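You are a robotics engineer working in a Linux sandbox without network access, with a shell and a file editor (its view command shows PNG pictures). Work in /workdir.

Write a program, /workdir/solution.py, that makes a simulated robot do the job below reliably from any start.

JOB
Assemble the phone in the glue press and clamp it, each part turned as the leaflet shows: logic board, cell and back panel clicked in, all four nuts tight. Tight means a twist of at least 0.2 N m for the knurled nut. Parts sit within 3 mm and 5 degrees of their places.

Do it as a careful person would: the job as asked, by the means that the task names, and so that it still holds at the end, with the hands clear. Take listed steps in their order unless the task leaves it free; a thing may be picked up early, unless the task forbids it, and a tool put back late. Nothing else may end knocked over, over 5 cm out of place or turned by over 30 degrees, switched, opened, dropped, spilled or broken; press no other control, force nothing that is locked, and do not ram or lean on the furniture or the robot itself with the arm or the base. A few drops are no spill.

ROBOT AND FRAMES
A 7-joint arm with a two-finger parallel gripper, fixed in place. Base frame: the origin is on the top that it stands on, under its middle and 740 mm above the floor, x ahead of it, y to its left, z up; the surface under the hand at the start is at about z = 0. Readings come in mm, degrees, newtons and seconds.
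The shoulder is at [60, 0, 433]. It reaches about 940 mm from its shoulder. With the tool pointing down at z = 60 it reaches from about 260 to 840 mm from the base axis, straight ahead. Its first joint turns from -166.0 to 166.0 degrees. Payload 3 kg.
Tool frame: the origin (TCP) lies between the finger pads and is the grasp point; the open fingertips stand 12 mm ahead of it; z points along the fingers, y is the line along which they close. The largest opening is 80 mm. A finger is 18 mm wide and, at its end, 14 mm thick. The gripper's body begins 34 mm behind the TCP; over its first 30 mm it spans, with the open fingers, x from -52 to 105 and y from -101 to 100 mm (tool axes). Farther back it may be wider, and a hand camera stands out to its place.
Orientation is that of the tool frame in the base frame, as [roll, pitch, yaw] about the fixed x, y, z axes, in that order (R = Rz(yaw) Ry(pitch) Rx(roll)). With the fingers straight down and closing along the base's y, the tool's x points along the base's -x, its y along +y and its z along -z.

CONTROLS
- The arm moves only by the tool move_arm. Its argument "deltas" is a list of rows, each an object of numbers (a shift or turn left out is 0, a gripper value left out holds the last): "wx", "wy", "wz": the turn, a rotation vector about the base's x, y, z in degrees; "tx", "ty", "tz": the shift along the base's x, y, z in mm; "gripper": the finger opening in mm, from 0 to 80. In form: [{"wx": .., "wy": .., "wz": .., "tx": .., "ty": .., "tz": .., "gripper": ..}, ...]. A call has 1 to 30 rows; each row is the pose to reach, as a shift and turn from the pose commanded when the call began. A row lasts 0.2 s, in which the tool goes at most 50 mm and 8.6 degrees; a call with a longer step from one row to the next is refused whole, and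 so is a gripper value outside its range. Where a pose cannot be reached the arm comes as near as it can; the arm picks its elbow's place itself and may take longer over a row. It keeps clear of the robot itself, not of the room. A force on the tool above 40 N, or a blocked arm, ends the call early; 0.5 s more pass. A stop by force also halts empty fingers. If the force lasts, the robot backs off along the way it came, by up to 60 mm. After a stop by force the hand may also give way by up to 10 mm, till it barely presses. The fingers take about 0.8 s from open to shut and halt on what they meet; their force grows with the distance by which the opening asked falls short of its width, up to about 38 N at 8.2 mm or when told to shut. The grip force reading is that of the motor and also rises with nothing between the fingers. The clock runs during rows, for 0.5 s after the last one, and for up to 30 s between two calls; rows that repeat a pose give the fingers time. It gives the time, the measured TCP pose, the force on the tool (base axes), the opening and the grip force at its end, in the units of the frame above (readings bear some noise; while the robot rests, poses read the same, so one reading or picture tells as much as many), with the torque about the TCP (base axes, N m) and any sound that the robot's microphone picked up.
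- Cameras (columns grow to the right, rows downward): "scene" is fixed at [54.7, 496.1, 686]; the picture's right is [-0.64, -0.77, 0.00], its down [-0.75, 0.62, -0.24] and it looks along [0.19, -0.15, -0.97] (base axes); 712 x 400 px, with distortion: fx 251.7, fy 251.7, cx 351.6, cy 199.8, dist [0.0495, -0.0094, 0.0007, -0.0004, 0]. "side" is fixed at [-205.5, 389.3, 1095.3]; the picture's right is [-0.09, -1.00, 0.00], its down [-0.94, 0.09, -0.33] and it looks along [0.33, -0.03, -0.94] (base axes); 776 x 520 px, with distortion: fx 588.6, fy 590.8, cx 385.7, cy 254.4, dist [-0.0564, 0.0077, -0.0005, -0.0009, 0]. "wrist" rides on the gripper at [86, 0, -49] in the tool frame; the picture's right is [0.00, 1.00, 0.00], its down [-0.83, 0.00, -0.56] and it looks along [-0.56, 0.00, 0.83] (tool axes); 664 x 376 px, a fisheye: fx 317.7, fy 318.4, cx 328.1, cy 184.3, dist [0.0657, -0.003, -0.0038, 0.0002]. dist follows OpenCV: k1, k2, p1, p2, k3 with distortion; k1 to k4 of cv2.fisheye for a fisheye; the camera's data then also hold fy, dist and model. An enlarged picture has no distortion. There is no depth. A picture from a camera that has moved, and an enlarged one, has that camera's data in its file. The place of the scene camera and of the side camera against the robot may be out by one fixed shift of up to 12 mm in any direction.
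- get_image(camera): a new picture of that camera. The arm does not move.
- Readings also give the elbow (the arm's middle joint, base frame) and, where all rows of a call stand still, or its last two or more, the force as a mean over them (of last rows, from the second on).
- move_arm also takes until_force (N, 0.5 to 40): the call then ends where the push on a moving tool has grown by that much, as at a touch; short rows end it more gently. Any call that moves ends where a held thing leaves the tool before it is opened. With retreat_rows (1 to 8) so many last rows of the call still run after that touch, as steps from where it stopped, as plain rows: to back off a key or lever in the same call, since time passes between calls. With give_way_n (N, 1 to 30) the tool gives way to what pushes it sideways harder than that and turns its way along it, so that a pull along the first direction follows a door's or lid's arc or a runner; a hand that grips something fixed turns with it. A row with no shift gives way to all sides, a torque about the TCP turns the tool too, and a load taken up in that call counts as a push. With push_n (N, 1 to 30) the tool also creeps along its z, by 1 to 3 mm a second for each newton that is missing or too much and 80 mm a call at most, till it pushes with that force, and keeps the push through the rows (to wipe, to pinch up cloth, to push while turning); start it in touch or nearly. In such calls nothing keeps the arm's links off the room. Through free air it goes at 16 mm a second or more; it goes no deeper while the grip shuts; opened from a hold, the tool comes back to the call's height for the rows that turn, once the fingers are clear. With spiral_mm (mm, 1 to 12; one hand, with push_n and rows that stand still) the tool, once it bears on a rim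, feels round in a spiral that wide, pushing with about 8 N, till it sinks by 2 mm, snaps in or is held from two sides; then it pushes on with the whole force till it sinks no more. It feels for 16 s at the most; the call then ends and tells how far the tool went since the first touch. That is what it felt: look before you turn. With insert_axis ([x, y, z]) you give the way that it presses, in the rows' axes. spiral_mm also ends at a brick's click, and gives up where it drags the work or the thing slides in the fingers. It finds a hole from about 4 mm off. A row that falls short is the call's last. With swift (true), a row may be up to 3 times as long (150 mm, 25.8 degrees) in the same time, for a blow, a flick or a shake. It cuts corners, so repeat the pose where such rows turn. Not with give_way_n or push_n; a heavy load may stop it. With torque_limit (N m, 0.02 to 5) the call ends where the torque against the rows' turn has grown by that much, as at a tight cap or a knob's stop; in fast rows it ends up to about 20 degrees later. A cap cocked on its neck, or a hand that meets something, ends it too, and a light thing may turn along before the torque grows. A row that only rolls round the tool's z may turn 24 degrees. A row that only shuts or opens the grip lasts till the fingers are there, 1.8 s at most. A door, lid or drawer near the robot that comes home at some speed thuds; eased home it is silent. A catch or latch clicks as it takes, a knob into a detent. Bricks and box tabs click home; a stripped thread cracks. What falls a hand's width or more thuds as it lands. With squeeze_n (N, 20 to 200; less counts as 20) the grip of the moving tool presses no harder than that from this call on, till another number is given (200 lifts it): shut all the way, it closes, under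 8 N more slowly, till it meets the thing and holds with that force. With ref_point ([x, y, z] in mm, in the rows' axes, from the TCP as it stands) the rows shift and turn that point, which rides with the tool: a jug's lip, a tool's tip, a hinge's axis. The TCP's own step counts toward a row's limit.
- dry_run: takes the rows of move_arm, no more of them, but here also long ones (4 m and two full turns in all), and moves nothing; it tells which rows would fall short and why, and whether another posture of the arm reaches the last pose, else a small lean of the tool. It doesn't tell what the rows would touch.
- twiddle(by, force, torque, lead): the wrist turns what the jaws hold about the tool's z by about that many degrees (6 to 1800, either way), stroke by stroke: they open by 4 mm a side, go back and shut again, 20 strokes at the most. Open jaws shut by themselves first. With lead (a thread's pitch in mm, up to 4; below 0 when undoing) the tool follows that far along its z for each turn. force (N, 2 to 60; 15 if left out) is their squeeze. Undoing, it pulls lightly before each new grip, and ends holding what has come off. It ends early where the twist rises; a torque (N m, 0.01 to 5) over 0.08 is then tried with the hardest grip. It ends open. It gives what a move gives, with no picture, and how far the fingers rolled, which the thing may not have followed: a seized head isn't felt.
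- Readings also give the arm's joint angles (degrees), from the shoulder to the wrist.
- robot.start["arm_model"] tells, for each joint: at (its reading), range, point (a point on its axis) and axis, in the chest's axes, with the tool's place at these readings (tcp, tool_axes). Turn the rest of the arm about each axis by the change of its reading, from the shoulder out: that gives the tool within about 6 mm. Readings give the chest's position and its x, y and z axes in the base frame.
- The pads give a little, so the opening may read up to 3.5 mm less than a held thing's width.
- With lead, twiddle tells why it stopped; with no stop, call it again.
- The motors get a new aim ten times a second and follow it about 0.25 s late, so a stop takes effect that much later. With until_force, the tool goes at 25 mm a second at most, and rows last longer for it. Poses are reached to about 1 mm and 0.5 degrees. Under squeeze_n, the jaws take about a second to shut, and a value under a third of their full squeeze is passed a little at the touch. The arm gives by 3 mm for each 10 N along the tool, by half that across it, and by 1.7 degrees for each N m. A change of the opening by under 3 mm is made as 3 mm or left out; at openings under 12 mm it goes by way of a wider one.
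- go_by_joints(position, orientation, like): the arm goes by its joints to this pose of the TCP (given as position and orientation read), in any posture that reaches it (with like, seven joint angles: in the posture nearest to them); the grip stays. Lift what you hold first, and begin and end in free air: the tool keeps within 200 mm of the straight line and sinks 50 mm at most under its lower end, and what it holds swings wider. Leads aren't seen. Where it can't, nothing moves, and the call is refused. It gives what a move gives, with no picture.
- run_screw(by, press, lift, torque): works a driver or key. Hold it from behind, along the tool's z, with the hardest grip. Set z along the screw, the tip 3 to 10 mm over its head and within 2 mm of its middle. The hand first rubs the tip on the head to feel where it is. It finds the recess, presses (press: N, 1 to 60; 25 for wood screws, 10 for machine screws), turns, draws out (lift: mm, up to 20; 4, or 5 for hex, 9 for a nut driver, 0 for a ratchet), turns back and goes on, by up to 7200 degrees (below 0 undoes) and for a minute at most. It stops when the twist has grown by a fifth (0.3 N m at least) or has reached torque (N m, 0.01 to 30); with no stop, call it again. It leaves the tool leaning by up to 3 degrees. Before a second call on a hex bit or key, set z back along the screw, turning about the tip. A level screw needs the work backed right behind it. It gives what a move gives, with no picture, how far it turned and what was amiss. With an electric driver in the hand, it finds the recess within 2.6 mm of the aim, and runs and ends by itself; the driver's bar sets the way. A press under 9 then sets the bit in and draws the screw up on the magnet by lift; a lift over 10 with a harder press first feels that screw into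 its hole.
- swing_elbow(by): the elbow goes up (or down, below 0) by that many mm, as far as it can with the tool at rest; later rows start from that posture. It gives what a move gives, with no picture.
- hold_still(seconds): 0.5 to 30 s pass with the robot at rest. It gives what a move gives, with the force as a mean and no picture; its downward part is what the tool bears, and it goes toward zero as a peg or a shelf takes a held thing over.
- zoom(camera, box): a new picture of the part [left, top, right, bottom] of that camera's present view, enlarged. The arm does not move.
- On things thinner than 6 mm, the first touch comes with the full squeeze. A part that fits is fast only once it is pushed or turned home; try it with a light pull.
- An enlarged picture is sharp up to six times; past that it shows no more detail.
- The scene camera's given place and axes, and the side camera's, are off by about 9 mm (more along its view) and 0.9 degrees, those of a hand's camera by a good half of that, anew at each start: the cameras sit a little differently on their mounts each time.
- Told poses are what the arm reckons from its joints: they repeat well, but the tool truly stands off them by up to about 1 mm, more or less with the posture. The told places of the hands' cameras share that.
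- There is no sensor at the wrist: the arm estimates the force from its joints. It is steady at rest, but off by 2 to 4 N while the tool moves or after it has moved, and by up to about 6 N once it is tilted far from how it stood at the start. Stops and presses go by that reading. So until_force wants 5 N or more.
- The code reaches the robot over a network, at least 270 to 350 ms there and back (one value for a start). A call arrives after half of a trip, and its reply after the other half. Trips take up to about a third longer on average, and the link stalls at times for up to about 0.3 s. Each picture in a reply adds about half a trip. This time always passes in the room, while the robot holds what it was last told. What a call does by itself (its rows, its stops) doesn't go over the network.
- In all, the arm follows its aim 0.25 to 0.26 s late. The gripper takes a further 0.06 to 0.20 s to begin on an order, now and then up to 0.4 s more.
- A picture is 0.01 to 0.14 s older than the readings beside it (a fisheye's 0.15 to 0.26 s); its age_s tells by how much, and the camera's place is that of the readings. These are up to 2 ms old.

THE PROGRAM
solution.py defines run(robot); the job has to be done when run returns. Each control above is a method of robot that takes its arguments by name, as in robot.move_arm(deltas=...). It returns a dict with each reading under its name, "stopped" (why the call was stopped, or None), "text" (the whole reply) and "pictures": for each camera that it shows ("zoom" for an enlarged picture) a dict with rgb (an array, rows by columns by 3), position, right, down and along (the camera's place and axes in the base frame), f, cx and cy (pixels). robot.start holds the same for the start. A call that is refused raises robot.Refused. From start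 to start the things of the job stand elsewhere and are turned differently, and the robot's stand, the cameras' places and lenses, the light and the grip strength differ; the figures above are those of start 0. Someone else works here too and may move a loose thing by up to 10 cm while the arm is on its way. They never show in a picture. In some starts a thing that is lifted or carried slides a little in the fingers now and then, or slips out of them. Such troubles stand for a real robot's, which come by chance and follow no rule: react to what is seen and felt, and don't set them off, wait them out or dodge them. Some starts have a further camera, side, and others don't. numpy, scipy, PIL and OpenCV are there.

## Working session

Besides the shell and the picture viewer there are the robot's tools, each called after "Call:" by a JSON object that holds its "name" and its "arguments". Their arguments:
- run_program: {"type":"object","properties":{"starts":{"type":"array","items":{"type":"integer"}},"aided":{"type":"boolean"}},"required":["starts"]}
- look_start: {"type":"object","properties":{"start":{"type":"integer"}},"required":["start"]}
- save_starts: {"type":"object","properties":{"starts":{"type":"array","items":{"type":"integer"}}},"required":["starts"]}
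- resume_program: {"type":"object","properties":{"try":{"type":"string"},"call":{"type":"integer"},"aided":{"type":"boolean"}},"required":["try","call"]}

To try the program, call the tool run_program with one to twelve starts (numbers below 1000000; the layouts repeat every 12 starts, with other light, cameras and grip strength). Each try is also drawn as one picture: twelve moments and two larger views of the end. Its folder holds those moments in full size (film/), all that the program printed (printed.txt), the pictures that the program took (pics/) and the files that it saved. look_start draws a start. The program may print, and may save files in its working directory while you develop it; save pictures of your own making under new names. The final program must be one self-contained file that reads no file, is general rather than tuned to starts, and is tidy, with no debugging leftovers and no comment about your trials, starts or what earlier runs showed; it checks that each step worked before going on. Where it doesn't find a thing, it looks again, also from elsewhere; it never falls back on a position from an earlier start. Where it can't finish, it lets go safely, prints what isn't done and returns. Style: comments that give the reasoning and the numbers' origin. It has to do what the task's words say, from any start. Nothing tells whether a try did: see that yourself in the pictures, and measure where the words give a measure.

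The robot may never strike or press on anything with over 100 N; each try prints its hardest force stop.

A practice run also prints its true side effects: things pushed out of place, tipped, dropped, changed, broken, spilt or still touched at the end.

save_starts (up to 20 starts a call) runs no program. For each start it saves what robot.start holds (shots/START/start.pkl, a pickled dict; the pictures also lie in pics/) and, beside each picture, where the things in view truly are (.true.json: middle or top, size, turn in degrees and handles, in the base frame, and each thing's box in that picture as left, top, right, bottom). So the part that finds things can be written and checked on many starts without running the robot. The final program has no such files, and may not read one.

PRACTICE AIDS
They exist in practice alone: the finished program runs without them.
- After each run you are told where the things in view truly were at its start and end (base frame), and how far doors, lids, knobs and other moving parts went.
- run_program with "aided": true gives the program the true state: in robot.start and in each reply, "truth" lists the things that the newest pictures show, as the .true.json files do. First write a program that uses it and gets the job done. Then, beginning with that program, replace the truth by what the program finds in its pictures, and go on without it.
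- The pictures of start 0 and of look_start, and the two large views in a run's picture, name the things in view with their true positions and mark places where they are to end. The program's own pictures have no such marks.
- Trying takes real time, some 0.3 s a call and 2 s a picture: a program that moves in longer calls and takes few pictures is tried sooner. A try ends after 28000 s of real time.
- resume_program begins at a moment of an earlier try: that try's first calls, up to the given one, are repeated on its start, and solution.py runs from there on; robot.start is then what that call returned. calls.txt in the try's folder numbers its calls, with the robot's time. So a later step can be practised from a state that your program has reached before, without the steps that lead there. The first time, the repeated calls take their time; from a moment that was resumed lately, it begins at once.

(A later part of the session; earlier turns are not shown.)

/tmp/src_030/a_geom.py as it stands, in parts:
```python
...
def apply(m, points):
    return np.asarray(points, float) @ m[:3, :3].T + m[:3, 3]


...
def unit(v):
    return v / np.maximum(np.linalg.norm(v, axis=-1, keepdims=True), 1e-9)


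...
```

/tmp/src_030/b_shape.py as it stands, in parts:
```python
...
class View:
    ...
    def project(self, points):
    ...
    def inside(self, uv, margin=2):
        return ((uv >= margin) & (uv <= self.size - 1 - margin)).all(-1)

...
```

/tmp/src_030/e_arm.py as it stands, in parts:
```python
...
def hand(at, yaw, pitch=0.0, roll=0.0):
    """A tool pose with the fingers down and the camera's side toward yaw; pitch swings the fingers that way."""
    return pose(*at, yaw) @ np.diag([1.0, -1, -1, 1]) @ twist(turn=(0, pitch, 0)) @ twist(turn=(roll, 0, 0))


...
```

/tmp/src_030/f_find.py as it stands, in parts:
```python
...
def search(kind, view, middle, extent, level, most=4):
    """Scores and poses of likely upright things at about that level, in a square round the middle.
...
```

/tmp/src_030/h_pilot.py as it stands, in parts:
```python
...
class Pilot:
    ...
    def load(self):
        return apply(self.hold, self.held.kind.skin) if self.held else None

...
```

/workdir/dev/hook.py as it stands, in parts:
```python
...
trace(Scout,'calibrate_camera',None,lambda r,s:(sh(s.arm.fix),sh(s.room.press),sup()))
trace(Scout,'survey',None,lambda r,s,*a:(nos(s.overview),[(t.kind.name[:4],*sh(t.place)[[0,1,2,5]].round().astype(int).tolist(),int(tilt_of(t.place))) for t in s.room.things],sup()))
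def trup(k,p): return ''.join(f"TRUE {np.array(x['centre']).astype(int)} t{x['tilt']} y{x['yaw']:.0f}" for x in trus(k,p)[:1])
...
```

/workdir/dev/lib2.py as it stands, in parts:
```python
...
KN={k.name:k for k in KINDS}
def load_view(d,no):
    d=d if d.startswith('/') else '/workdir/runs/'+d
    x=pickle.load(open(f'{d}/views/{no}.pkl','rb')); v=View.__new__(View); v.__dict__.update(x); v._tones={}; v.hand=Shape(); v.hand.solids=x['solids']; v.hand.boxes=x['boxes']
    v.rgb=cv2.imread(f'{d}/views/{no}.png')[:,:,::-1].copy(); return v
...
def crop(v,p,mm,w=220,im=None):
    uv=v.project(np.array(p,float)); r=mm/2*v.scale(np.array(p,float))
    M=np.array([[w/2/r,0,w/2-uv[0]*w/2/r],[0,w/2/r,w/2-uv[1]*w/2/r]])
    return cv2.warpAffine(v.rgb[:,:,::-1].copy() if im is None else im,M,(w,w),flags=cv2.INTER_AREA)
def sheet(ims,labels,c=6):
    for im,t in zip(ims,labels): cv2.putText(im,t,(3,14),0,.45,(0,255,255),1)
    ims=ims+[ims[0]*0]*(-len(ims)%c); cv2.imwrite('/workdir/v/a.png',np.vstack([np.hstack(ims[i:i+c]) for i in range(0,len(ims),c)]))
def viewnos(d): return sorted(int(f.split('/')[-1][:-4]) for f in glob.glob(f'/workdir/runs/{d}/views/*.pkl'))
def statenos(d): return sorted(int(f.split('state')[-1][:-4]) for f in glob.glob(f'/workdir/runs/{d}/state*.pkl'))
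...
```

```bash
cd /workdir && cat src/g_room.py src/e_arm.py
```

```text
# ----------------------------------------------------------------------------
# Where the arm can go: its joints' limits, and what stands in the room.
# ----------------------------------------------------------------------------


class Chain:
    """The arm's kinematics, for many postures at once."""

    def __init__(self, start):
        model, chest, tool = start["arm_model"], np.eye(4), np.eye(4)
        chest[:3, :3], chest[:3, 3] = np.transpose(start["chest axes"]), start["chest position"]
        tool[:3, :3], tool[:3, 3] = Rotation.from_matrix(np.transpose(model["tool_axes"])).as_matrix(), model["tcp"]
        self.tool, self.points = chest @ tool, apply(chest, model["point"])
        self.axes = unit(np.array(model["axis"]) @ chest[:3, :3].T)
        self.at = np.array(model["at"], float)
        self.low, self.high = np.array(model["range"], float).T
        self.shoulder = self.points[0]
        self.spins = np.zeros((7, 4, 4))        # each joint's turn is the exponential of its spin
        for spin, point, axis in zip(self.spins, self.points, self.axes):
            spin[:3, :3], spin[:3, 3] = np.cross(np.eye(3), axis), np.cross(point, axis)

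    def forward(self, joints):
        """The tool's poses, and a point and the direction of each joint's axis."""
        m = np.tile(np.eye(4), (len(joints), 1, 1))
        points, axes = [], []
        for point, axis, k, angle in zip(self.points, self.axes, self.spins, np.radians(joints - self.at).T):
            points.append(m[:, :3, :3] @ point + m[:, :3, 3])
            axes.append(m[:, :3, :3] @ axis)
            m = m @ (np.eye(4) + np.sin(angle)[:, None, None] * k + (1 - np.cos(angle))[:, None, None] * (k @ k))
        return m @ self.tool, np.stack(points, 1), np.stack(axes, 1)

    def guess(self, goals):
        """Postures with the elbow up, from which the goals are near."""
        out = goals[:, :2, 3] - 200 * goals[:, :2, 2] - self.shoulder[:2]
        bearing = np.degrees(np.arctan2(out[:, 1], out[:, 0]))
        yaw = np.degrees(np.arctan2(-goals[:, 0, 1], goals[:, 1, 1]))       # of the camera's side, reversed
        middle = (self.low[6] + self.high[6]) / 2
        joints = np.tile([0.0, 35, 0, 120, 0, 25, 0], (len(goals), 1))
        joints[:, 0], joints[:, 6] = bearing, wrap(bearing - yaw - middle) + middle
        return joints

    def solve(self, goals, seeds=None):
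        """Postures for the goals by damped least squares, and which of them get there."""
        goals = np.array(goals)
        joints = self.guess(goals) if seeds is None else np.array(np.broadcast_to(seeds, (len(goals), 7)), float)
        low, high = self.low + 2, self.high - 2
        ease = np.array([1, 1, 0.02, 1, 1, 1, 1])       # joint 3 swings the elbow aside
        busy = np.arange(len(goals))
        for _ in range(40):
            tool, points, axes = self.forward(joints[busy])
            miss = np.c_[(goals[busy, :3, 3] - tool[:, :3, 3]) / 300,
                         Rotation.from_matrix(goals[busy, :3, :3] @ tool[:, :3, :3].transpose(0, 2, 1)).as_rotvec()]
            rates = np.dstack([np.cross(axes, tool[:, None, :3, 3] - points) / 300, axes])
            off = np.abs(miss).max(1) > 1e-3
            busy, miss, rates = busy[off], miss[off], rates[off]
            if not len(busy):
                break
            now, free = joints[busy], np.tile(ease, (len(busy), 1))
            for _ in range(2):      # the second time without the joints that push against their ends
                eased = rates * free[..., None]
                step = eased @ np.linalg.solve(rates.transpose(0, 2, 1) @ eased + 4e-4 * np.eye(6), miss[..., None])
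                step = np.degrees(step[..., 0])
                free = ease * ~((now <= low) & (step < 0) | (now >= high) & (step > 0))
            joints[busy] = np.clip(now + step / np.maximum(1, np.abs(step).max(1, keepdims=True) / 25), low, high)
        return joints, ~np.isin(np.arange(len(goals)), busy)

    def strain(self, joints):
        """A cost for postures near a joint's end, with the elbow swung aside or with the wrist turned over."""
        room = np.minimum(joints - self.low, self.high - joints)
        ends = (np.maximum(0, 1 - room / [20, 10, 20, 12, 20, 12, 30]) ** 2).sum(-1)
        return 4 * ends + np.abs(joints[..., 2]) / 30 + 3 * (np.abs(joints[..., 4]) > 100)

    def balls(self, joints):
        """Middles and radii of balls that take in the forearm and the wrist."""
        tool, points, axes = (a[0] for a in self.forward(np.array([joints])))
        middles = np.vstack([points[4] - np.outer([0, 80, 160, 240], axes[4]), points[4] + np.outer([-60, 60], axes[5]),
                             apply(tool, [(0, 0, -240), (0, 0, -195), (0, 0, -150), (55, 0, -125)])])
        return middles, np.array([55, 60, 60, 60, 50, 50, 45, 50, 48, 35.0])


def finger_skin():
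    """A finger with its pad at y = 0: 14 mm thick at the tip, 26 mm from 35 mm behind it."""
    points = skin((-9, 0, -34), (9, 20, TIP), 2.5)
    return points * np.c_[np.interp(points[:, 2], (-23, TIP), (10.5 / 9, 1)),
                          np.interp(points[:, 2], (-23, TIP), (26.4 / 20, 14.3 / 20)), np.ones(len(points))]


FINGER = finger_skin()
# The palm, the housing behind it, a lump on its back, and the camera on its bracket, as touches on the table show them.
BODY = [skin((-32, -101, -34), (32, 101, -34), 5), skin((-32, -101, -100), (32, 101, -34), 12),
        skin((-52, -40, -100), (-32, 40, -45), 6),
        np.vstack([skin((32, -18, -80), (96, 18, -47), 6), skin((96, -18, -85), (107, 18, -56), 6)])]


def stand_shape():
    """The robot's own mount: a plate on a foot, the arm's column with the 10 to 20 mm it keeps clear, and a post."""
    s = Shape().prism(rect(335, 347, -20.5, 46.5), 0, 100, "")
    s.prism(circle(165, 60, 0, 12), 100, 520, "").prism(circle(185, 60, 0, 12), 100, 240, "")
    s.prism(rect(150, 190, -15), 100, 240, "")
    return s.prism(circle(100, -150, 175, 8), 100, 1200, "")


SHEET = twist((0, 0, 2.6), (-28.8, 0, 0))       # the leaflet, 420 x 306 mm, leans back so on its easel
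LEAFLET = Shape().add(Shape().prism(rect(420, 2, 0, 1), 0, 306), SHEET)
WALL = Shape().prism(rect(4000, 1000, 0, 940), 0, 2000)         # the table ends some 460 mm behind the press


def easel_shape(spare):
    """The leaflet's board and the strut behind it."""
    strut = Shape().prism(np.array([(0, 0), (180, 0), (180, 270), (148, 270)]), -170, 170)
    board = Shape().prism(rect(420 + 2 * spare, 8 + 2 * spare, 0, 4), -spare, 306 + spare)
    return Shape().add(board, SHEET, False).add(strut, twist(turn=np.full(3, 120 / 3 ** 0.5)), False)


class Thing:
    def __init__(self, kind, place, stray=False):
        self.kind, self.place = kind, place
        self.stray = stray      # whether it is no longer as it was laid out
        self.seat = None        # its place in the press, once it is built in
        self.turned = 0.0       # degrees, of a nut on its stud

    @property
    def middle(self):
        return apply(self.place, self.kind.middle)


class Room:
    def __init__(self, start):
        self.chain = Chain(start)
        self.stand = stand_shape()
        self.beyond = Shape()       # the leaflet and the wall behind it, once found
        self.press = None
        self.things = []

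    def of(self, kind):
        return [thing for thing in self.things if thing.kind is kind]

    def set_leaflet(self, place, spare):
        self.beyond = Shape().add(easel_shape(spare), place, False).add(WALL, self.press, False)

    def set_press(self, place):
        self.press = place
        for thing in self.things:
            if thing.seat is not None:
                thing.place = place @ thing.seat

    def walls(self):
        return Shape().add(self.stand, edges=False).add(self.beyond, edges=False)

    def screen(self, *without):
        """All that stands on the table."""
        s = self.walls()
        if self.press is not None and PRESS not in without:
            s.add(PRESS.shape, self.press, False)
        for thing in self.things:
            if thing not in without:
                s.add(thing.kind.solid, thing.place, False)
        return s

    def known(self, *without):
        """The edges that are known to be on the table."""
        s = Shape().add(PRESS.shape, self.press)
        for thing in self.things:
            if thing not in without:
                s.add(thing.kind.shape, thing.place)
        return s

    def obstacles(self, without=None, floor=TRAY_TOP):
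        """The same with the table. That counts as high as the trays, or as the leaflet till it is found."""
        return self.screen(without).prism(rect(4000, 4000), -100, floor - 0.5 if self.beyond.solids else 300, "")

    @staticmethod
    def finger_slack(obstacles, tool, gap, most):
        fingers = [tool @ twist((0, jaw_middle(gap) + side * gap / 2, 0), (0, 0, 90 - 90 * side)) for side in (1, -1)]
        return min(obstacles.distance(apply(finger, FINGER), most).min() for finger in fingers)

    def slacks(self, obstacles, tool, gap, joints, load=None, most=15.0):
        """The room round each part of the hand, a load (points in the tool frame) and the forearm, up to `most`.

        The farther from the fingertips, the more is kept spare.
        """
        yield self.finger_slack(obstacles, tool, gap, most)
        for part in BODY:
            yield obstacles.distance(apply(tool, part), most + 1.5).min() - 1.5
        if load is not None:
            yield obstacles.distance(apply(tool, load), most).min()
        middles, radii = self.chain.balls(joints)
        yield (obstacles.distance(middles, most + 65) - radii).min() - 5

    def is_free(self, obstacles, tool, gap, joints, spare, load=None):
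        return all(slack >= spare for slack in self.slacks(obstacles, tool, gap, joints, load, max(spare, 0) + 1))
# ----------------------------------------------------------------------------
# The arm: its geometry, and the calls that move it.
# ----------------------------------------------------------------------------

TIP = 12.0      # the fingertips stand this far ahead of the TCP
MOUNT = np.array([[0, -0.8269, -0.5624, 86], [1, 0, 0, 0], [0, -0.5624, 0.8269, -48.6], [0, 0, 0, 1]])


def hand(at, yaw, pitch=0.0, roll=0.0):
    """A tool pose with the fingers down and the camera's side toward yaw; pitch swings the fingers that way."""
    return pose(*at, yaw) @ np.diag([1.0, -1, -1, 1]) @ twist(turn=(0, pitch, 0)) @ twist(turn=(roll, 0, 0))


def jaw_middle(gap):
    """The jaws' middle wanders along the tool's y as they open, as pictures of the fingers show."""
    return -0.018 * gap


def between(a, b, share):
    m = twist(turn=turn_between(a, b) * share) @ a
    m[:3, 3] = a[:3, 3] + (b[:3, 3] - a[:3, 3]) * share
    return m


def finger_screen(gap):
    """The fingers in the tool frame, a little oversize, as something that hides."""
    s = Shape()
    for i in (1, -1):
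        for thick, z0, z1 in ((15.5, -7, 12.5), (27, -34, -7)):
            s.prism(rect(19.5, thick + 1, 0, jaw_middle(gap) + i * (gap / 2 + thick / 2 - 0.5)), z0, z1, "")
    return s


class Trouble(Exception):
    """A step did not work."""


class Arm:
    def __init__(self, robot):
        self.robot = robot
        self.fix = np.eye(4)            # of the wrist camera on its mount
        self.lens = View(robot.start["pictures"]["wrist"])
        self.snaps = 0                  # clicks heard so far
        self.note(robot.start)
        self.aim = self.tcp             # the pose last commanded: rows count from it

    def note(self, reply):
        self.reply = reply
        self.tcp = np.eye(4)
        self.tcp[:3, :3] = Rotation.from_euler("xyz", reply["orientation"], degrees=True).as_matrix()
        self.tcp[:3, 3] = reply["position"]
        self.joints = np.array(reply["joint angles"], float)
        self.gap = reply["finger_gap"]
        self.snaps += any(line.startswith("heard") and "snap" in line for line in reply["text"].splitlines())
        if "left the tool" in (reply.get("stopped") or ""):
            self.aim = self.tcp
            raise Trouble("it has slipped out of the fingers")
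        return reply

    def rows(self, poses):
        return [dict(zip(("tx", "ty", "tz", "wx", "wy", "wz"),
                         np.r_[p[:3, 3] - self.aim[:3, 3], turn_between(self.aim, p)].tolist())) for p in poses]

    def move(self, *goals, step=45.0, turn=8.0, gap=None, rest=1, **options):
        """Go through the poses in straight lines, so many mm and degrees a row. True if the arm got to the last."""
        path = [self.aim]
        for goal in goals:
            last = path[-1]
            n = int(max(norm(goal[:3, 3] - last[:3, 3]) / step, norm(turn_between(last, goal)) / turn)) + 1
            path += [between(last, goal, (k + 1) / n) for k in range(n)]
        path = path[1:] + [path[-1]] * rest
        while path:
            part, path = path[:30], path[30:]
            rows = [row if gap is None else dict(row, gripper=float(gap)) for row in self.rows(part)]
            reply = self.note(self.robot.move_arm(deltas=rows, **options))
            if reply["stopped"] or "out of reach" in reply["text"]:
                self.aim = self.tcp
                return False
            self.aim = part[-1]
        return True

    def grip(self, gap):
        return self.move(self.aim, gap=gap)

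    def feel(self, goal, step, force=7.0):
        """Go toward the goal; True if something is touched first. The force is noisy, so a touch has to repeat."""
        last = None
        for _ in range(6):
            if self.move(goal, step=step, until_force=force):
                return False
            if last is not None and norm(self.tcp[:3, 3] - last) < 0.7:
                break
            last, step = self.tcp[:3, 3], min(step, 1.5)
        return True

    def settle(self, goal, back, within):
        """Come to the goal more exactly than one move does; True if something is touched first.

        The joints stick, so each new try, aimed off by what the last one missed, starts from 3 mm back.
        """
        aim = goal
        for tries in range(5):
            if tries:
                self.move(shifted(aim, 3 * unit(back)), rest=0)
            if self.feel(aim, 2):
                return True
            miss = self.tcp[:3, 3] - goal[:3, 3]
            if norm(miss) < within:
                break
            aim = shifted(aim, -0.8 * miss)
        return False

    def go_by_joints(self, goal, like):
        try:
            self.note(self.robot.go_by_joints(
                position=goal[:3, 3].tolist(), like=np.asarray(like, float).tolist(),
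                orientation=Rotation.from_matrix(goal[:3, :3]).as_euler("xyz", degrees=True).tolist()))
        except self.robot.Refused:
            return False
        there = not self.reply["stopped"] and norm(self.tcp[:3, 3] - goal[:3, 3]) < 3
        self.aim = goal if there else self.tcp
        return there

    def look(self, point, field):
        """An enlarged picture from the wrist camera that takes in `field` mm round the point."""
        self.lens.camera = self.tcp @ MOUNT @ self.fix
        half = np.clip(field / 2 * self.lens.scale(point), self.lens.size[0] / 12, 200)    # sharp up to six times
        middle = np.clip(self.lens.project(np.asarray(point, float)), (half, 20), self.lens.size - (half, 20))
        box = np.r_[middle - (half, 20), middle + (half, 20)]
        picture = self.robot.zoom(camera="wrist", box=[int(b) for b in box])["pictures"]["zoom"]
        return View(picture, self.fix, Shape().add(finger_screen(self.gap), self.tcp, False))
```

```bash
cd /workdir && cat > dev/seg.py <<'E'
"""python3 dev/seg.py RUNDIR from to : log lines, shortened"""
import sys,re
a,b=int(sys.argv[2]),int(sys.argv[3]); pat=sys.argv[4] if len(sys.argv)>4 else None
for l in open(f'/workdir/runs/{sys.argv[1]}/log.txt'):
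    try: n=int(l[:4])
    except: continue
    if a<=n<=b:
        s=re.sub(r'\s+',' ',l[:4]+l[11:]).replace('[ ','[').replace('. ',' ').replace('.]',']')
        s=re.sub(r'sup\[.*?\]/\d+ ','',s); s=re.sub(r' q \[.*?\]','',s)
        if pat and not re.search(pat,s): continue
        if 'raised' in s or s.strip().split(' ',1)[-1].startswith(('route','take ','put')): continue
        print(s[:170])
E
python3 dev/seg.py 030_start55 155 215; cat dev/lib2.py
```

```text
 155 ## DROPPED camera from [341 -146 94] press [-51 111 2] TRUE [341.0, -148.0, 2.0] t 0 y -90.00 155 
 155 seek camera [340.52 -145.76 91.79] 
 159 locate -> [157, 159] [341 -146 16] [340 -147 2] t1 merit 2.03 TRUE [341 -148 2] t0 y-90 [4s] 
 159 seek -> FOUND [340 -147 2] 1 TRUE [341 -148 2] t0 y-90 sure 0.00 [5s] 
 159 way_to_take -> cost 7.6 lean 8 drop 0.0 w 12.75 [-0 -0 14 -180 -8 -90] 
 162 measure -> True [162] [340.06 -147.76 -0.03 -0.01 0.09 -90.15] sure 0.91 TRUE [341 -148 2] t0 y-90 
 164 measure -> True [162, 164] [339.96 -147.65 -0.2 -0.06 0.08 -89.96] sure 0.89 TRUE [341 -148 2] t0 y-90 
 167  move_arm along as the tool got [340.9 -147.9 21.1] [-0.2 -0.4 4.9] gap 19.80 
 168  move_arm along as the tool got [341 -148 21.4] [0.7 0.6 2.7] gap 19.80 
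 168 settle -> True [1.27 -0.56 7.16] [0.21 0.04 -0.08] 
 169 trouble: the fingers met something beside it 
 171 seek camera [339.96 -147.65 -0.2 ] 
 175 locate -> [173, 175] [340 -148 2] [340 -148 2] t3 merit 2.01 TRUE [341 -148 2] t0 y-90 
 175 seek -> FOUND [340 -148 2] 3 TRUE [341 -148 2] t0 y-90 sure 0.00 
 175 way_to_take -> cost 8.6 lean 17 drop 0.0 w 12.75 [0 -0 15 180 16 90] 
 178 measure -> True [178] [339.42 -147.87 0.19 0.14 -0.17 -90.25] sure 0.89 TRUE [341 -148 2] t0 y-90 
 180 measure -> True [178, 180] [339.4 -147.84 -0.05 0.25 -0.09 -90.21] sure 0.89 TRUE [341 -148 2] t0 y-90 
 182  move_arm along as the tool got [339.9 -147.9 22 ] [-0.9 1 4.6] gap 19.80 
 184  move_arm along as the tool got [340.1 -147.8 21.3] [0.1 -0.2 5.2] gap 19.80 
 185  move_arm along as the tool got [340.3 -147.6 21.3] [1.2 0.5 5.7] gap 19.80 
 185 settle -> True [1.31 0.44 6.03] [-0.59 -0.05 0.2 ] 
 186 trouble: the fingers met something beside it 
 188 seek camera [339.4 -147.84 -0.05] 
 192 locate -> [190, 192] [339 -148 2] [340 -148 3] t3 merit 2.03 TRUE [341 -148 2] t0 y-90 
 192 seek -> FOUND [340 -148 3] 3 TRUE [341 -148 2] t0 y-90 sure 0.00 
 192 way_to_take -> cost 11.3 lean 24 drop 0.0 w 12.75 [-0 -0 16 180 -24 -90] 
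 192 drag 
 192 way_to_touch -> cost 0.1 lean 0 drop 0.0 [-51.2 109.4 17.7 180 0 -59.9] 
 192 slide [-18 0 0] 
 196  move_arm along as the tool got [339.9 -147.3 20.2] [-0.6 1.2 3.3] gap 0.00 
 197  move_arm along as the tool got [339.8 -147.7 20 ] [0.9 -0.1 2.9] gap 0.00 
 197 touch -> 7.99 
 199 trouble: it had to be dragged clear 
 200 seek camera [321.51 -148.11 0.52] 
 204 locate -> [202, 204] [322 -148 3] [339 -147 2] t2 merit 1.96 TRUE [339 -147 2] t0 y-92 
 204 seek -> FOUND [339 -147 2] 2 TRUE [339 -147 2] t0 y-92 sure 0.00 
 204 way_to_take -> cost 7.6 lean 8 drop 0.0 w 12.75 [-0 -0 14 -180 -8 -90] 
 207 measure -> True [207] [338.32 -147 0.11 -0.15 0.11 -92.5 ] sure 0.91 TRUE [339 -147 2] t0 y-92 
 209 measure -> True [207, 209] [338.39 -146.85 0.41 -0.19 0.1 -92.39] sure 0.90 TRUE [339 -147 2] t0 y-92 
 211  move_arm along as the tool got [338.7 -146.5 21.4] [-0.1 -0.5 2.4] gap 19.80 
 213  move_arm along as the tool got [338.6 -146.5 21.2] [-0.5 -0.5 3.7] gap 19.80 
 214  move_arm along as the tool got [338 -146.3 21.5] [0.8 -0.1 2.5] gap 19.80 
 215  move_arm along as the tool got [338.1 -146.4 21.5] [0.1 -0.3 1.4] gap 19.80 
 215 settle -> True [-0.1 0.24 6.66] [-0.09 0.11 0.19] 
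exec(open('/workdir/dev/lib.py').read())
KN={k.name:k for k in KINDS}
def load_view(d,no):
    d=d if d.startswith('/') else '/workdir/runs/'+d
    x=pickle.load(open(f'{d}/views/{no}.pkl','rb')); v=View.__new__(View); v.__dict__.update(x); v._tones={}; v.hand=Shape(); v.hand.solids=x['solids']; v.hand.boxes=x['boxes']
    v.rgb=cv2.imread(f'{d}/views/{no}.png')[:,:,::-1].copy(); return v
def state_room(d,n):
    st=pickle.load(open(f'/workdir/runs/{d}/state{n}.pkl','rb')); room=Room(load(f"/workdir/shots/{int(d.split('start')[1])%12}/start.pkl"))
    room.press=st['press']; room.beyond.__dict__.update(st['beyond'])
    for n,p,i in st['things']:
        t=Thing(KN[n],p); t.seat=None if i is None else STEPS[i][1]; room.things.append(t)
    return room
def show(d,nos,w=440):
    ims=[cv2.resize(load_view(d,n).rgb[:,:,::-1],(w,w),interpolation=cv2.INTER_AREA) if isinstance(n,int) else cv2.resize(n,(w,w),interpolation=cv2.INTER_AREA) for n in nos]
    for im,n in zip(ims,nos):
        if isinstance(n,int): cv2.putText(im,str(n),(5,20),0,.6,(0,255,255),1)
    c=min(len(ims),max(1,1400//w)); ims+=[ims[0]*0]*(-len(ims)%c)
    cv2.imwrite('/workdir/v/a.png',np.vstack([np.hstack(ims[i:i+c]) for i in range(0,len(ims),c)]))
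import re
def drops(run):
    """(dir, view number, kind, centre, tilt, yaw) of each drop"""
    out=[]
    for d in sorted(glob.glob(f'/workdir/runs/{run}*')):
        for l in open(d+'/log.txt'):
            m=re.search(r'## DROPPED (.*) from \[(.*?)\] press.*TRUE \[(.*?)\] t (\d+) y (\S+) (\d+)',l)
            if m: out.append((d.split('/')[-1],int(m[6]),KN[m[1]],np.array(eval(m[3])),int(m[4]),float(m[5]),np.array(m[2].split(),float)))
    return out
def crop(v,p,mm,w=220,im=None):
    uv=v.project(np.array(p,float)); r=mm/2*v.scale(np.array(p,float))
    M=np.array([[w/2/r,0,w/2-uv[0]*w/2/r],[0,w/2/r,w/2-uv[1]*w/2/r]])
    return cv2.warpAffine(v.rgb[:,:,::-1].copy() if im is None else im,M,(w,w),flags=cv2.INTER_AREA)
def sheet(ims,labels,c=6):
    for im,t in zip(ims,labels): cv2.putText(im,t,(3,14),0,.45,(0,255,255),1)
    ims=ims+[ims[0]*0]*(-len(ims)%c); cv2.imwrite('/workdir/v/a.png',np.vstack([np.hstack(ims[i:i+c]) for i in range(0,len(ims),c)]))
def viewnos(d): return sorted(int(f.split('/')[-1][:-4]) for f in glob.glob(f'/workdir/runs/{d}/views/*.pkl'))
def statenos(d): return sorted(int(f.split('state')[-1][:-4]) for f in glob.glob(f'/workdir/runs/{d}/state*.pkl'))
def close_cases(run):
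    """pairs of close views taken of (supposed) strays: dir, nos, kind, aim point, truth or None"""
    out=[]
    for d in sorted(glob.glob(f'/workdir/runs/{run}*')):
        dd=d.split('/')[-1]; V=viewnos(dd); kind=None; pend=None
        for l in open(d+'/log.txt'):
            b=l[12:].strip()
            if not l[:4].strip().isdigit(): continue
            n=int(l[:4])
            m=re.match(r'(take|seek|## DROPPED) (%s)'%'|'.join(KN),b)
            if m: kind=KN[m[2]]
            nos=None
            m=re.match(r'measure -> (\w+) \[(\d+), (\d+)\].*TRUE',b)
            if m: nos=[int(m[2]),int(m[3])]
            if b.startswith('!! WRONG') or b.startswith('!! SEEK'): nos=[x for x in V if x>n][:2]
            if not nos or len(nos)<2: continue
            vs=[pickle.load(open(f'{d}/views/{x}.pkl','rb')) for x in nos]
            rays=[(v['camera'][:3,3],unit(v['camera'][:3,:3]@np.r_[(v['size']/2-v['centre'])/v['f'],1])) for v in vs]
            A=sum(np.eye(3)-np.outer(r,r) for e,r in rays)
            if np.linalg.eigvalsh(A)[0]<.01: continue
            p=np.linalg.solve(A,sum((np.eye(3)-np.outer(r,r))@e for e,r in rays))
            if norm(p-rays[0][0])>230 or abs(p[2]-20)>60: continue
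            T=sorted((x for x in vs[-1]['truth'] if x['name']==TN[kind.name]),key=lambda x:norm(x['centre']-p))
            T=T[0] if T and norm(T[0]['centre']-p)<12+kind.radius/3 else None
            out.append((dd,nos,kind,p,T))
    return out
```

```bash
cd /workdir && cat > /tmp/a.py <<'E'
exec(open('dev/lib2.py').read())
import sys
cases=[]
for d in sorted(glob.glob('runs/030*')):
    dd=d.split('/')[-1]; V=viewnos(dd); last=-100; kind=None; pos=None
    for l in open(d+'/log.txt'):
        b=l[12:].strip()
        m=re.match(r'(take|seek) (%s)'%'|'.join(KN),b)
        if m: kind=m[2]
        m=re.match(r'measure -> True \[.*?\] \[(.*?)\]',b)
        if m: pos=np.array(m[1].split(),float)
        if b.startswith('trouble: the fingers met'):
            n=int(l[:4])
            if n-last>120: cases.append((dd,max(v for v in V if v<n),kind,pos))
            last=n
ims=[];lab=[]
for dd,v,k,p in cases:
    vv=load_view(dd,v); ims.append(crop(vv,p[:3],max(90,2.4*KN[k].radius+30),230)); lab.append(f'{dd[-2:]} {v} {k}')
sheet(ims,lab,6); print(len(cases))
E
python3 /tmp/a.py
```

```text
18
```

View /workdir/v/a.png

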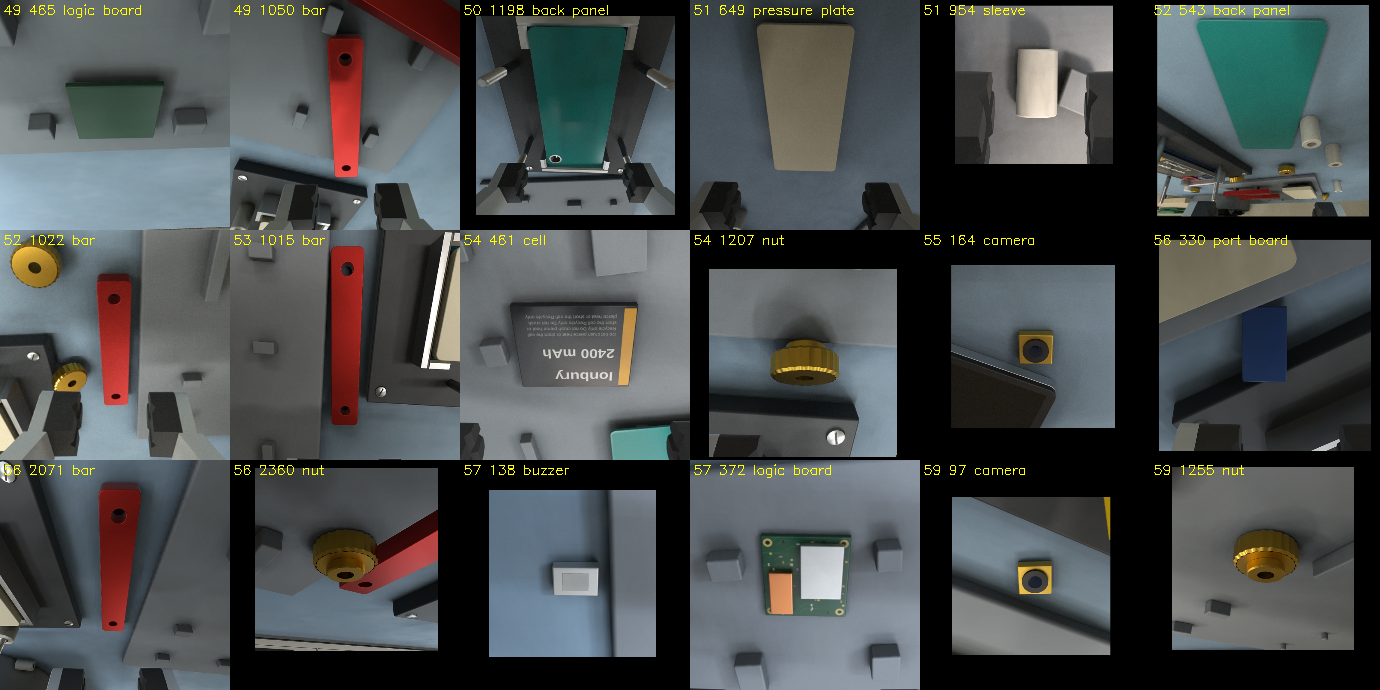

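```bash
cd /workdir && cat src/d_things.py && python3 - <<'E'
import json,glob
f=sorted(glob.glob('/workdir/shots/0/pics/*.true.json'))
for g in f:
    d=json.load(open(g)); print(g,[ (x['name']) for x in (d if isinstance(d,list) else d.get('things',d))])
E
```

```text
# ----------------------------------------------------------------------------
# The things. Their sizes are measured from close pictures. Each has its origin in
# the middle of its underside, and its axes are those of the press once it is built
# in: x along the phone, away from the arrow.
# ----------------------------------------------------------------------------

CORNERS = [(-1, 1), (1, -1), (-1, -1), (1, 1)]      # crosswise, the order in which one tightens a clamp
STUDS = [(38 * i, 47 * j) for i, j in CORNERS]
BASE_TOP, PAD_TOP, GUIDE_TOP, STUD_TOP = 12.0, 15.0, 30.4, 58.6
FLOOR, RIM = PAD_TOP + 3.0, PAD_TOP + 8.0           # of the chassis in the press
TRAY_TOP, RAIL_TOP = 8.0, 16.0                      # the parts are laid out on rails, on two trays


def block(sx, sy, height, r=0.0):
    return Shape().prism(rect(sx, sy, r=r), 0, height)


def press_shape():
    s = Shape().prism(rect(189.4, 129.4), 0, BASE_TOP, "top").prism(rect(124, 58), BASE_TOP, PAD_TOP, "top")
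    s.line([(-72.5, -12.4), (-72.5, 12.4), (-89.8, 0)], BASE_TOP)
    bevel = GUIDE_TOP - 1.6                         # the guides lead in by 1.5 mm
    for i in (1, -1):
        s.prism(rect(3.7, 69.2, i * 65.8), BASE_TOP, GUIDE_TOP, "top")
        s.prism(rect(5.2, 69.2, i * 65), BASE_TOP, bevel, "")
        s.line([(i * 62.4, -29.4), (i * 62.4, 29.4)], bevel, False)
    for i, j in CORNERS:
        s.prism(rect(12.1, 3.7, i * 56.35, j * 32.75), BASE_TOP, GUIDE_TOP, "")
        s.line(np.array([(62.4, 34.6), (50.3, 34.6), (50.3, 30.9), (62.4, 30.9)]) * (i, j), GUIDE_TOP, False)
        s.prism(rect(12.1, 5.2, i * 56.35, j * 32), BASE_TOP, bevel, "")
        s.line([(i * 62.4, j * 29.4), (i * 50.3, j * 29.4)], bevel, False)
        s.line(circle(7.6, 86 * i, 56 * j, 12), BASE_TOP + 1.5)
    for x, y in STUDS:
        s.prism(circle(6, x, y, 12), BASE_TOP, 35.7, "").prism(circle(6, x, y, 12), 35.7, STUD_TOP - 1, "side foot")
        s.line(circle(4, x, y, 12), STUD_TOP)
    return s


def chassis_shape():
    s = Shape().prism(rect(124, 58, r=4), 0, 3, "foot").line(rect(124, 58, r=4), 8).line(rect(120, 54), 8)
    for i in (1, -1):
        s.prism(rect(2, 54, i * 61), 3, 8, "").prism(rect(120, 2, 0, i * 28), 3, 8, "")
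    for rib in (rect(1.5, 54, -25.25), rect(1.5, 54, 40.85), rect(34, 1.5, -43, 12.25),
                rect(18.4, 1.5, 50.8, -5.25), rect(1.5, 14, -45.3, 20)):
        s.prism(rib, 3, 5.3, "top")
    return s.line(rect(56.5, 12.2, 8), 3)


def board_shape(sx, sy, hole, chips):
    s = block(sx, sy, 2.2)
    for outline, top in chips:
        s.prism(outline, 2.2, top)
    for i, j in CORNERS:
        s.line(circle(3.5, hole[0] * i, hole[1] * j, 12), 2.2)
    return s


def ring_shape(wide, flat, bore, z0, z1):
    """A ring with chamfered rims, by the diameters of its wall, its flat ends and its bore. The bore starts at 0."""
    chamfer = min(1, (wide - flat) / 2)
    s = Shape().prism(circle(wide), z0 + chamfer, z1 - chamfer, "top side foot chamfered")
    s.line(circle(flat), z1).line(circle(bore), z1)
    return s.line(circle(flat), z0, facing=-1).line(circle(bore), 0, facing=-1)


class Kind:
    """What is known of a kind of thing.

    paint: patches (outline, colour) of its top, the most telling one first.
    under: the colour of its other faces.
    period: the turn after which it looks the same again; 0 for a round thing.
    bites: how far below its top the fingertips may take it, the best first. A board is taken under its chips.
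    ups: the directions in it that may point up once it is built in.
    chips: where else it can be taken, each as the fingers' yaw, x, y and the width between them.
    """

    def __init__(self, name, shape, paint, under, period, bites=(), count=1, ups=(UP,), chips=()):
        self.name, self.shape, self.paint, self.under = name, shape, paint, under
        self.period, self.bites, self.count, self.ups, self.chips = period, bites, count, np.array(ups), chips
        corners = np.array(shape.edges)[:, :6].reshape(-1, 3)
        self.size = np.r_[2 * corners[:, :2].max(0), corners[:, 2].max()]
        self.radius = np.hypot(*corners[:, :2].T).max()
        self.top = self.size[2]
        self.middle = UP * self.top / 2
        self.level = RAIL_TOP if period else TRAY_TOP / 2       # as laid out; round things stand on or beside a tray
        self.ends = [twist(self.middle, (90 - 90 * up[2], 0, 0)) @ twist(-self.middle) for up in ups]
        outline = rect(*self.size[:2]) if period else circle(self.size[0], n=12)
        self.solid = shape if chips else Shape().prism(outline, 0, self.top)        # what the fingers keep clear of
        self.skin = skin(self.size * (-0.5, -0.5, 0), self.size * (0.5, 0.5, 1), 5)

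    def turned(self, place, turn):
        """The pose after a turn, given in base axes, about the thing's middle."""
        middle = apply(place, self.middle)
        return twist(middle, turn) @ twist(-middle) @ place

    def likest(self, place, other):
        """Of the poses that look the same as this one, the one that is turned most like the other."""
        alike = [place @ end @ pose(yaw=yaw) for end in self.ends
                 for yaw in (range(0, 360, self.period) if self.period else [yaw_of(inv(place @ end) @ other)])]
        return min(alike, key=lambda one: norm(turn_between(one, other)))

    def levelled(self, place):
        """The nearest pose that has a face of its box down."""
        up = place[2, :3]
        face = np.eye(3)[np.abs(up).argmax()] * np.sign(up)
        if not self.period and abs(up[2]) < 0.5 ** 0.5:
            face = unit(up * (1, 1, 0))
        axis = np.cross(place[:3, :3] @ face, UP)
        return self.turned(place, unit(axis) * np.degrees(np.arcsin(norm(axis))))

    def lowest(self, place):
        if self.period:
            return apply(place, self.skin)[:, 2].min()
        return place[2, 3] + min(0, self.top * place[2, 2]) - self.radius * norm(place[2, :2])


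# Colours as the wrist camera shows them in plain light. Grey stands for any shade of it.
GREY, SILVER, BLUE, GREEN, TEAL = (128, 128, 128), (170, 170, 170), (55, 85, 135), (60, 105, 75), (58, 150, 143)
RED, ORANGE, YELLOW, BEIGE = (170, 62, 56), (215, 135, 70), (160, 130, 60), (170, 163, 137)

PRESS = Kind("press", press_shape(),
             [(rect(110, 44), BLUE), (rect(5, 8, -77), YELLOW), (rect(12, 90, 81), GREY)], GREY, 360)
PRESS.top = PAD_TOP - 1         # it is known by its base and pad, not by its studs
CHASSIS = Kind("chassis", chassis_shape(),
               [(rect(50, 8, 8), ORANGE), (rect(50, 12, 8, 17), GREY), (rect(50, 12, 8, -17), GREY)], GREY, 360, (5, 3))
CHASSIS.solid = CHASSIS.shape   # the fingers may reach into it
CAMERA = Kind("camera", block(12.75, 12.75, 3.55).prism(circle(10), 3.55, 4.8).line(circle(5.5), 4.8),
              [(rect(1.5, 1.5, 4.9 * i, 4.9 * j), YELLOW) for i, j in CORNERS] + [(rect(6, 6), GREY)],
              YELLOW, 90, (3.5, 2.5))
BUZZER = Kind("buzzer", block(17.2, 12.7, 4.4).line(rect(10.1, 8.2), 4.5),
              [(rect(15, 11), SILVER)], SILVER, 180, (2.8, 1.8))
SPEAKER = Kind("speaker", block(17.1, 19.8, 4.5).line(rect(10.4, 14.4, r=5.15), 4.5),
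               [(rect(1.5, 17, 7 * i), RED) for i in (1, -1)] + [(rect(6, 8), GREY)], RED, 180, (3, 2))
PORT = Kind("port board",
            board_shape(17.1, 30.2, (6.1, 12.4), [(rect(8, 10, -3, 7), 4.2), (rect(7.1, 8, 4.95, -10), 4)]),
            [(rect(5, 14, 5, 3), BLUE), (rect(5, 10, -4.5, -5), BLUE), (rect(5, 7, -3, 7), GREY),
             (rect(4, 5, 5, -10), GREY)], BLUE, 360, (4.1, 3.6), chips=[(90, -3, 7, 8), (0, 0.5, -1, 26)])
LOGIC = Kind("logic board",
             board_shape(32.8, 37.1, (13.9, 16), [(rect(16, 24, -6, -4), 4.2), (rect(8.6, 20, 9.6, 6), 4.4)]),
             [(rect(12, 6, -4, 14), GREEN), (rect(8, 8, 7, -11), GREEN), (rect(12, 20, -6, -4), GREY),
              (rect(5, 16, 9.6, 6), ORANGE)], GREEN, 360, (4.2, 3.7), chips=[(90, -0.05, 2, 27.9), (0, -6, -4, 24)])
CELL = Kind("cell", block(63.4, 52.8, 4.5).line([(-25.4, -26.4), (-25.4, 26.4)], 4.5, False),
            [(rect(3, 46, -28.5), YELLOW), (rect(50, 46, 3), GREY)], GREY, 360, (2.8, 1.8))
PANEL = Kind("back panel", block(124, 58, 1.5, 4).line(circle(13, -53.3, 20), 1.5).line(circle(9.5, -53.3, 20), 1.5),
             [(rect(86, 50), TEAL), (rect(5, 5, 53.3, -20), TEAL), (rect(5, 5, -53.3, 20), GREY)],
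             TEAL, 360, (3.5, 2, 0.9))
PLATE = Kind("pressure plate", Shape().prism(rect(123, 57, r=4), 0, 3, "foot").prism(rect(123, 57, r=4), 3, 10),
             [(rect(112, 48), BEIGE)], GREY, 180, (7, 4))
SLEEVE = Kind("sleeve", ring_shape(15, 14, 7.2, 0, 23), [(rect(9, 9), GREY)], GREY, 0, (10, 6), 4, (UP, -UP))
BAR = Kind("bar", block(20, 118, 10, 3).line(circle(7.2, 0, 47), 10).line(circle(7.2, 0, -47), 10)
           .line(circle(7.2, 0, 47), 0, facing=-1).line(circle(7.2, 0, -47), 0, facing=-1),
           [(rect(14, 80), RED)], RED, 180, (6.5, 4), 2, (UP, -UP))
NUT = Kind("nut", ring_shape(25.6, 23, 6.5, 4, 13).prism(circle(14), 0.5, 4, "side foot chamfered")
           .line(circle(13), 0, facing=-1),
           [(rect(4, 12, 7 * i), YELLOW) for i in (1, -1)], YELLOW, 0, (4.2, 3), 4)
# The most telling looks first: a plain grey thing is easily seen in a detail of another.
KINDS = [PANEL, CHASSIS, PLATE, CELL, BAR, LOGIC, PORT, SPEAKER, CAMERA, NUT, SLEEVE, BUZZER]

# The leaflet's steps: each kind with its seat in the press. A nut slides on till its thread takes, 6.9 mm down.
STEPS = ([(CHASSIS, pose(0, 0, PAD_TOP)),
          (CAMERA, pose(-53, 20, FLOOR)), (BUZZER, pose(-35.25, 20, FLOOR)),
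          (SPEAKER, pose(50.8, -16.5, FLOOR)), (PORT, pose(50.8, 11.25, FLOOR)),
          (LOGIC, pose(-43, -7.75, FLOOR)), (CELL, pose(7.8, 0, FLOOR)),
          (PANEL, pose(0, 0, RIM + 0.4)), (PLATE, pose(0, 0, RIM + 2))]
         + [(SLEEVE, pose(x, y, BASE_TOP)) for x, y in STUDS]
         + [(BAR, pose(x, 0, BASE_TOP + SLEEVE.top)) for x in (-38, 38)]
         + [(NUT, pose(x, y, STUD_TOP - 6.9)) for x, y in STUDS])
LOOSE_FITS, CLICK_FITS = (CAMERA, BUZZER, SPEAKER, PORT), (LOGIC, CELL, PANEL)
/workdir/shots/0/pics/000_scene.true.json ['phone chassis', 'rear camera', 'buzzer motor', 'ringer speaker', 'port board', 'pressure plate', 'clamp bar', 'clamp bar', 'stop sleeve', 'stop sleeve', 'stop sleeve', 'stop sleeve', 'logic board', 'pouch cell', 'back panel', 'knurled nut']
/workdir/shots/0/pics/000_side.true.json ['phone chassis', 'rear camera', 'buzzer motor', 'ringer speaker', 'port board', 'pressure plate', 'clamp bar', 'clamp bar', 'stop sleeve', 'stop sleeve', 'stop sleeve', 'stop sleeve', 'logic board', 'pouch cell', 'back panel', 'knurled nut']
/workdir/shots/0/pics/000_wrist.true.json ['phone chassis', 'rear camera', 'buzzer motor', 'ringer speaker', 'port board', 'pressure plate', 'clamp bar', 'clamp bar', 'stop sleeve', 'stop sleeve', 'stop sleeve', 'stop sleeve', 'logic board', 'pouch cell', 'back panel', 'knurled nut']
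```

```bash
cd /workdir && cat dev/lib.py | head -60; sed -n 1,239p src/f_find.py | grep -n "^def \|^class " ; grep -n "def bareness" -A22 src/f_find.py
```

```text
import sys,pickle,glob,time,json
sys.path.insert(0,'/workdir/dev')
for _f in sorted(glob.glob('/workdir/src/*.py')): exec(compile(open(_f).read(),_f,'exec'))
from mont import mont
from scipy.optimize import least_squares
np.set_printoptions(precision=2,suppress=True,linewidth=170)
def load(f): return pickle.load(open(sorted(glob.glob(f))[-1],'rb'))
def sh(T): return np.r_[T[:3,3],Rotation.from_matrix(T[:3,:3]).as_euler('xyz',degrees=True)]
def over(v,*ov,im=None,col=(0,255,0),step=.5):
    im=v.rgb[:,:,::-1].copy() if im is None else im
    for s,T in ov:
        uv=v.project(apply(T,s.seen(apply(inv(T),v.eye),step)[0])); uv=np.rint(uv[v.inside(uv)]).astype(int); im[uv[:,1],uv[:,0]]=col
    return im
TN={'chassis':'phone chassis','camera':'rear camera','buzzer':'buzzer motor','speaker':'ringer speaker','port board':'port board','logic board':'logic board','cell':'pouch cell','back panel':'back panel','pressure plate':'pressure plate','bar':'clamp bar','sleeve':'stop sleeve','nut':'knurled nut'}
def truth(layout,kind):
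    out={}
    for f in glob.glob(f'/workdir/shots/{layout%12}/pics/*.true.json'):
        for t in json.load(open(f))['things']:
            if t['name']==TN[kind.name]: out[tuple(t['centre'])]=pose(*t['centre'][:2],t['foot_top_z'][0],t['yaw'])
    return [out[k] for k in sorted(out)]
def mkview(d):
    if isinstance(d,list): return [mkview(x) for x in d]
    if not isinstance(d,dict): return d
    v=View.__new__(View); v.__dict__.update(d); v._tones={}; v.hand=Shape(); v.hand.solids=d.get('solids',[]); v.hand.boxes=d.get('boxes',np.tile([[-1e4]*3,[1e4]*3],(len(v.hand.solids),1,1))); return v
def survey(n): return {k:mkview(x) for k,x in load(f'/workdir/runs/*_start{n}/survey.pkl').items()}
def mkroom(n):
    S=survey(n); room=Room(load(f'/workdir/shots/{n}/start.pkl')); P=S['P']; P=pose(*P[:2,3],0,yaw_of(P))
    if n in(2,9): P=pose(450,-230,0,180)
    room.press=P; v=S['leaf']; v.camera=v.told@S['fix']; L=S['Lf'] if n in(0,2,9) else fit(LEAFLET,S['Lf'],[v]+S['scan'],(6,6,.5,.2,.2,1.5),stand_shape())[0]; room.set_leaflet(L,4); room.leaf=L
    old=load(f'/tmp/sight_all.pkl')[n]
    for k in KINDS:
        L=[T for s,T in old['nut'][:4]] if k is NUT else [shifted(T,-UP*.0) for T in truth(n,k)]
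        for T in L:
            if k is NUT and tilt_of(T)<24: T=pose(*T[:2,3],8*(T[2,3]>4),0)
            if k.period: T=pose(*T[:2,3],16,yaw_of(T))
            room.things.append(Thing(k,T))
    return room
6:def chroma(rgb):
12:def likeness(seen, colour):
23:def patch_points(outline):
28:def paint_match(kind, place, views, screen):
52:def edge_field(tones):
60:def agreement(view, field, points, directions):
67:def from_above(view, middle, extent, height, cell):
76:def peaks(score, apart, most, least):
86:def search(kind, view, middle, extent, level, most=4):
122:def find_leaflet(view, press):
140:def find_press(view, middle, extent):
147:def surest(found):
151:def better(first, second, margin=0.08):
156:def judge(kind, guess, views, screen, spread, tries):
162:def upright(kind, place):
166:def examine(kind, guess, views, screen, enough=0.7):
180:def slides(shape, grip, view, radius):
195:def find_held(kind, place, grip, view):
211:def showing(views, point, screen):
215:def sightings(kind, views, screen, doubt):
232:def bareness(views, grid):
232:def bareness(views, grid):
233-    """For each point of a level grid, the number of cells to the nearest edge or unseen point."""
234-    edges = np.ones(grid.shape[:2])
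235-    for view in views:
236-        # Edges are widened, for raised ones are displaced. Glare makes speckles, but not in all the pictures.
237-        seen = cv2.dilate(np.abs(edge_field(sample(view.tones(3), view.project(grid)))), np.ones((3, 3)))
238-        edges = np.minimum(edges, np.where(view.shows(grid.reshape(-1, 3)).reshape(edges.shape), seen, 1))
239-    return cv2.distanceTransform(np.pad(np.uint8(edges < 0.6), 1), cv2.DIST_L2, 5)[1:-1, 1:-1]
```

```bash
cd /workdir && cat > dev/ortho.py <<'E'
exec(open('/workdir/dev/lib2.py').read())
def st0(d): return pickle.load(open(f'/workdir/runs/{d}/state{statenos(d)[0]}.pkl','rb'))
def ortho(views,F,xs,ys,z):
    g=apply(F,np.dstack(np.meshgrid(xs,ys,[z])));P=g.reshape(-1,3); best=np.full(len(P),-9.); im=np.zeros((len(P),3))
    for v in views:
        q=unit(v.eye-P)[:,2]; uv=v.project(P); ok=v.inside(uv)
        m=np.ones(v.rgb.shape[:2],np.float32)
        for c in v.hand.corners: cv2.fillConvexPoly(m,cv2.convexHull(np.rint(v.project(c)).astype(np.int32)),0)
        u=np.clip(np.rint(uv).astype(int),0,v.rgb.shape[0]-1); ok&=(m[u[:,1],u[:,0]]>0)&(q>best); im[ok]=v.rgb[u[ok,1],u[ok,0]]; best[ok]=q[ok]
    return im.reshape(len(ys),len(xs),3)[:,:,::-1].astype(np.uint8).copy()
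E
cat > /tmp/a.py <<'E'
exec(open('dev/ortho.py').read())
ims=[]
for s in (48,49,50,52,53,56):
    d=f'030_start{s}'; st=st0(d); V=[load_view(d,n) for n in st['overview']]
    im=ortho(V,st['press'],np.arange(-620,620,1.8),np.arange(380,-300,-1.8),8); cv2.putText(im,f'L{s%12}',(5,20),0,.6,(0,255,255),1); ims.append(im)
cv2.imwrite('v/a.png',np.vstack([np.hstack(ims[i:i+2]) for i in (0,2,4)]))
E
python3 /tmp/a.py
```

```text
(no output)
```

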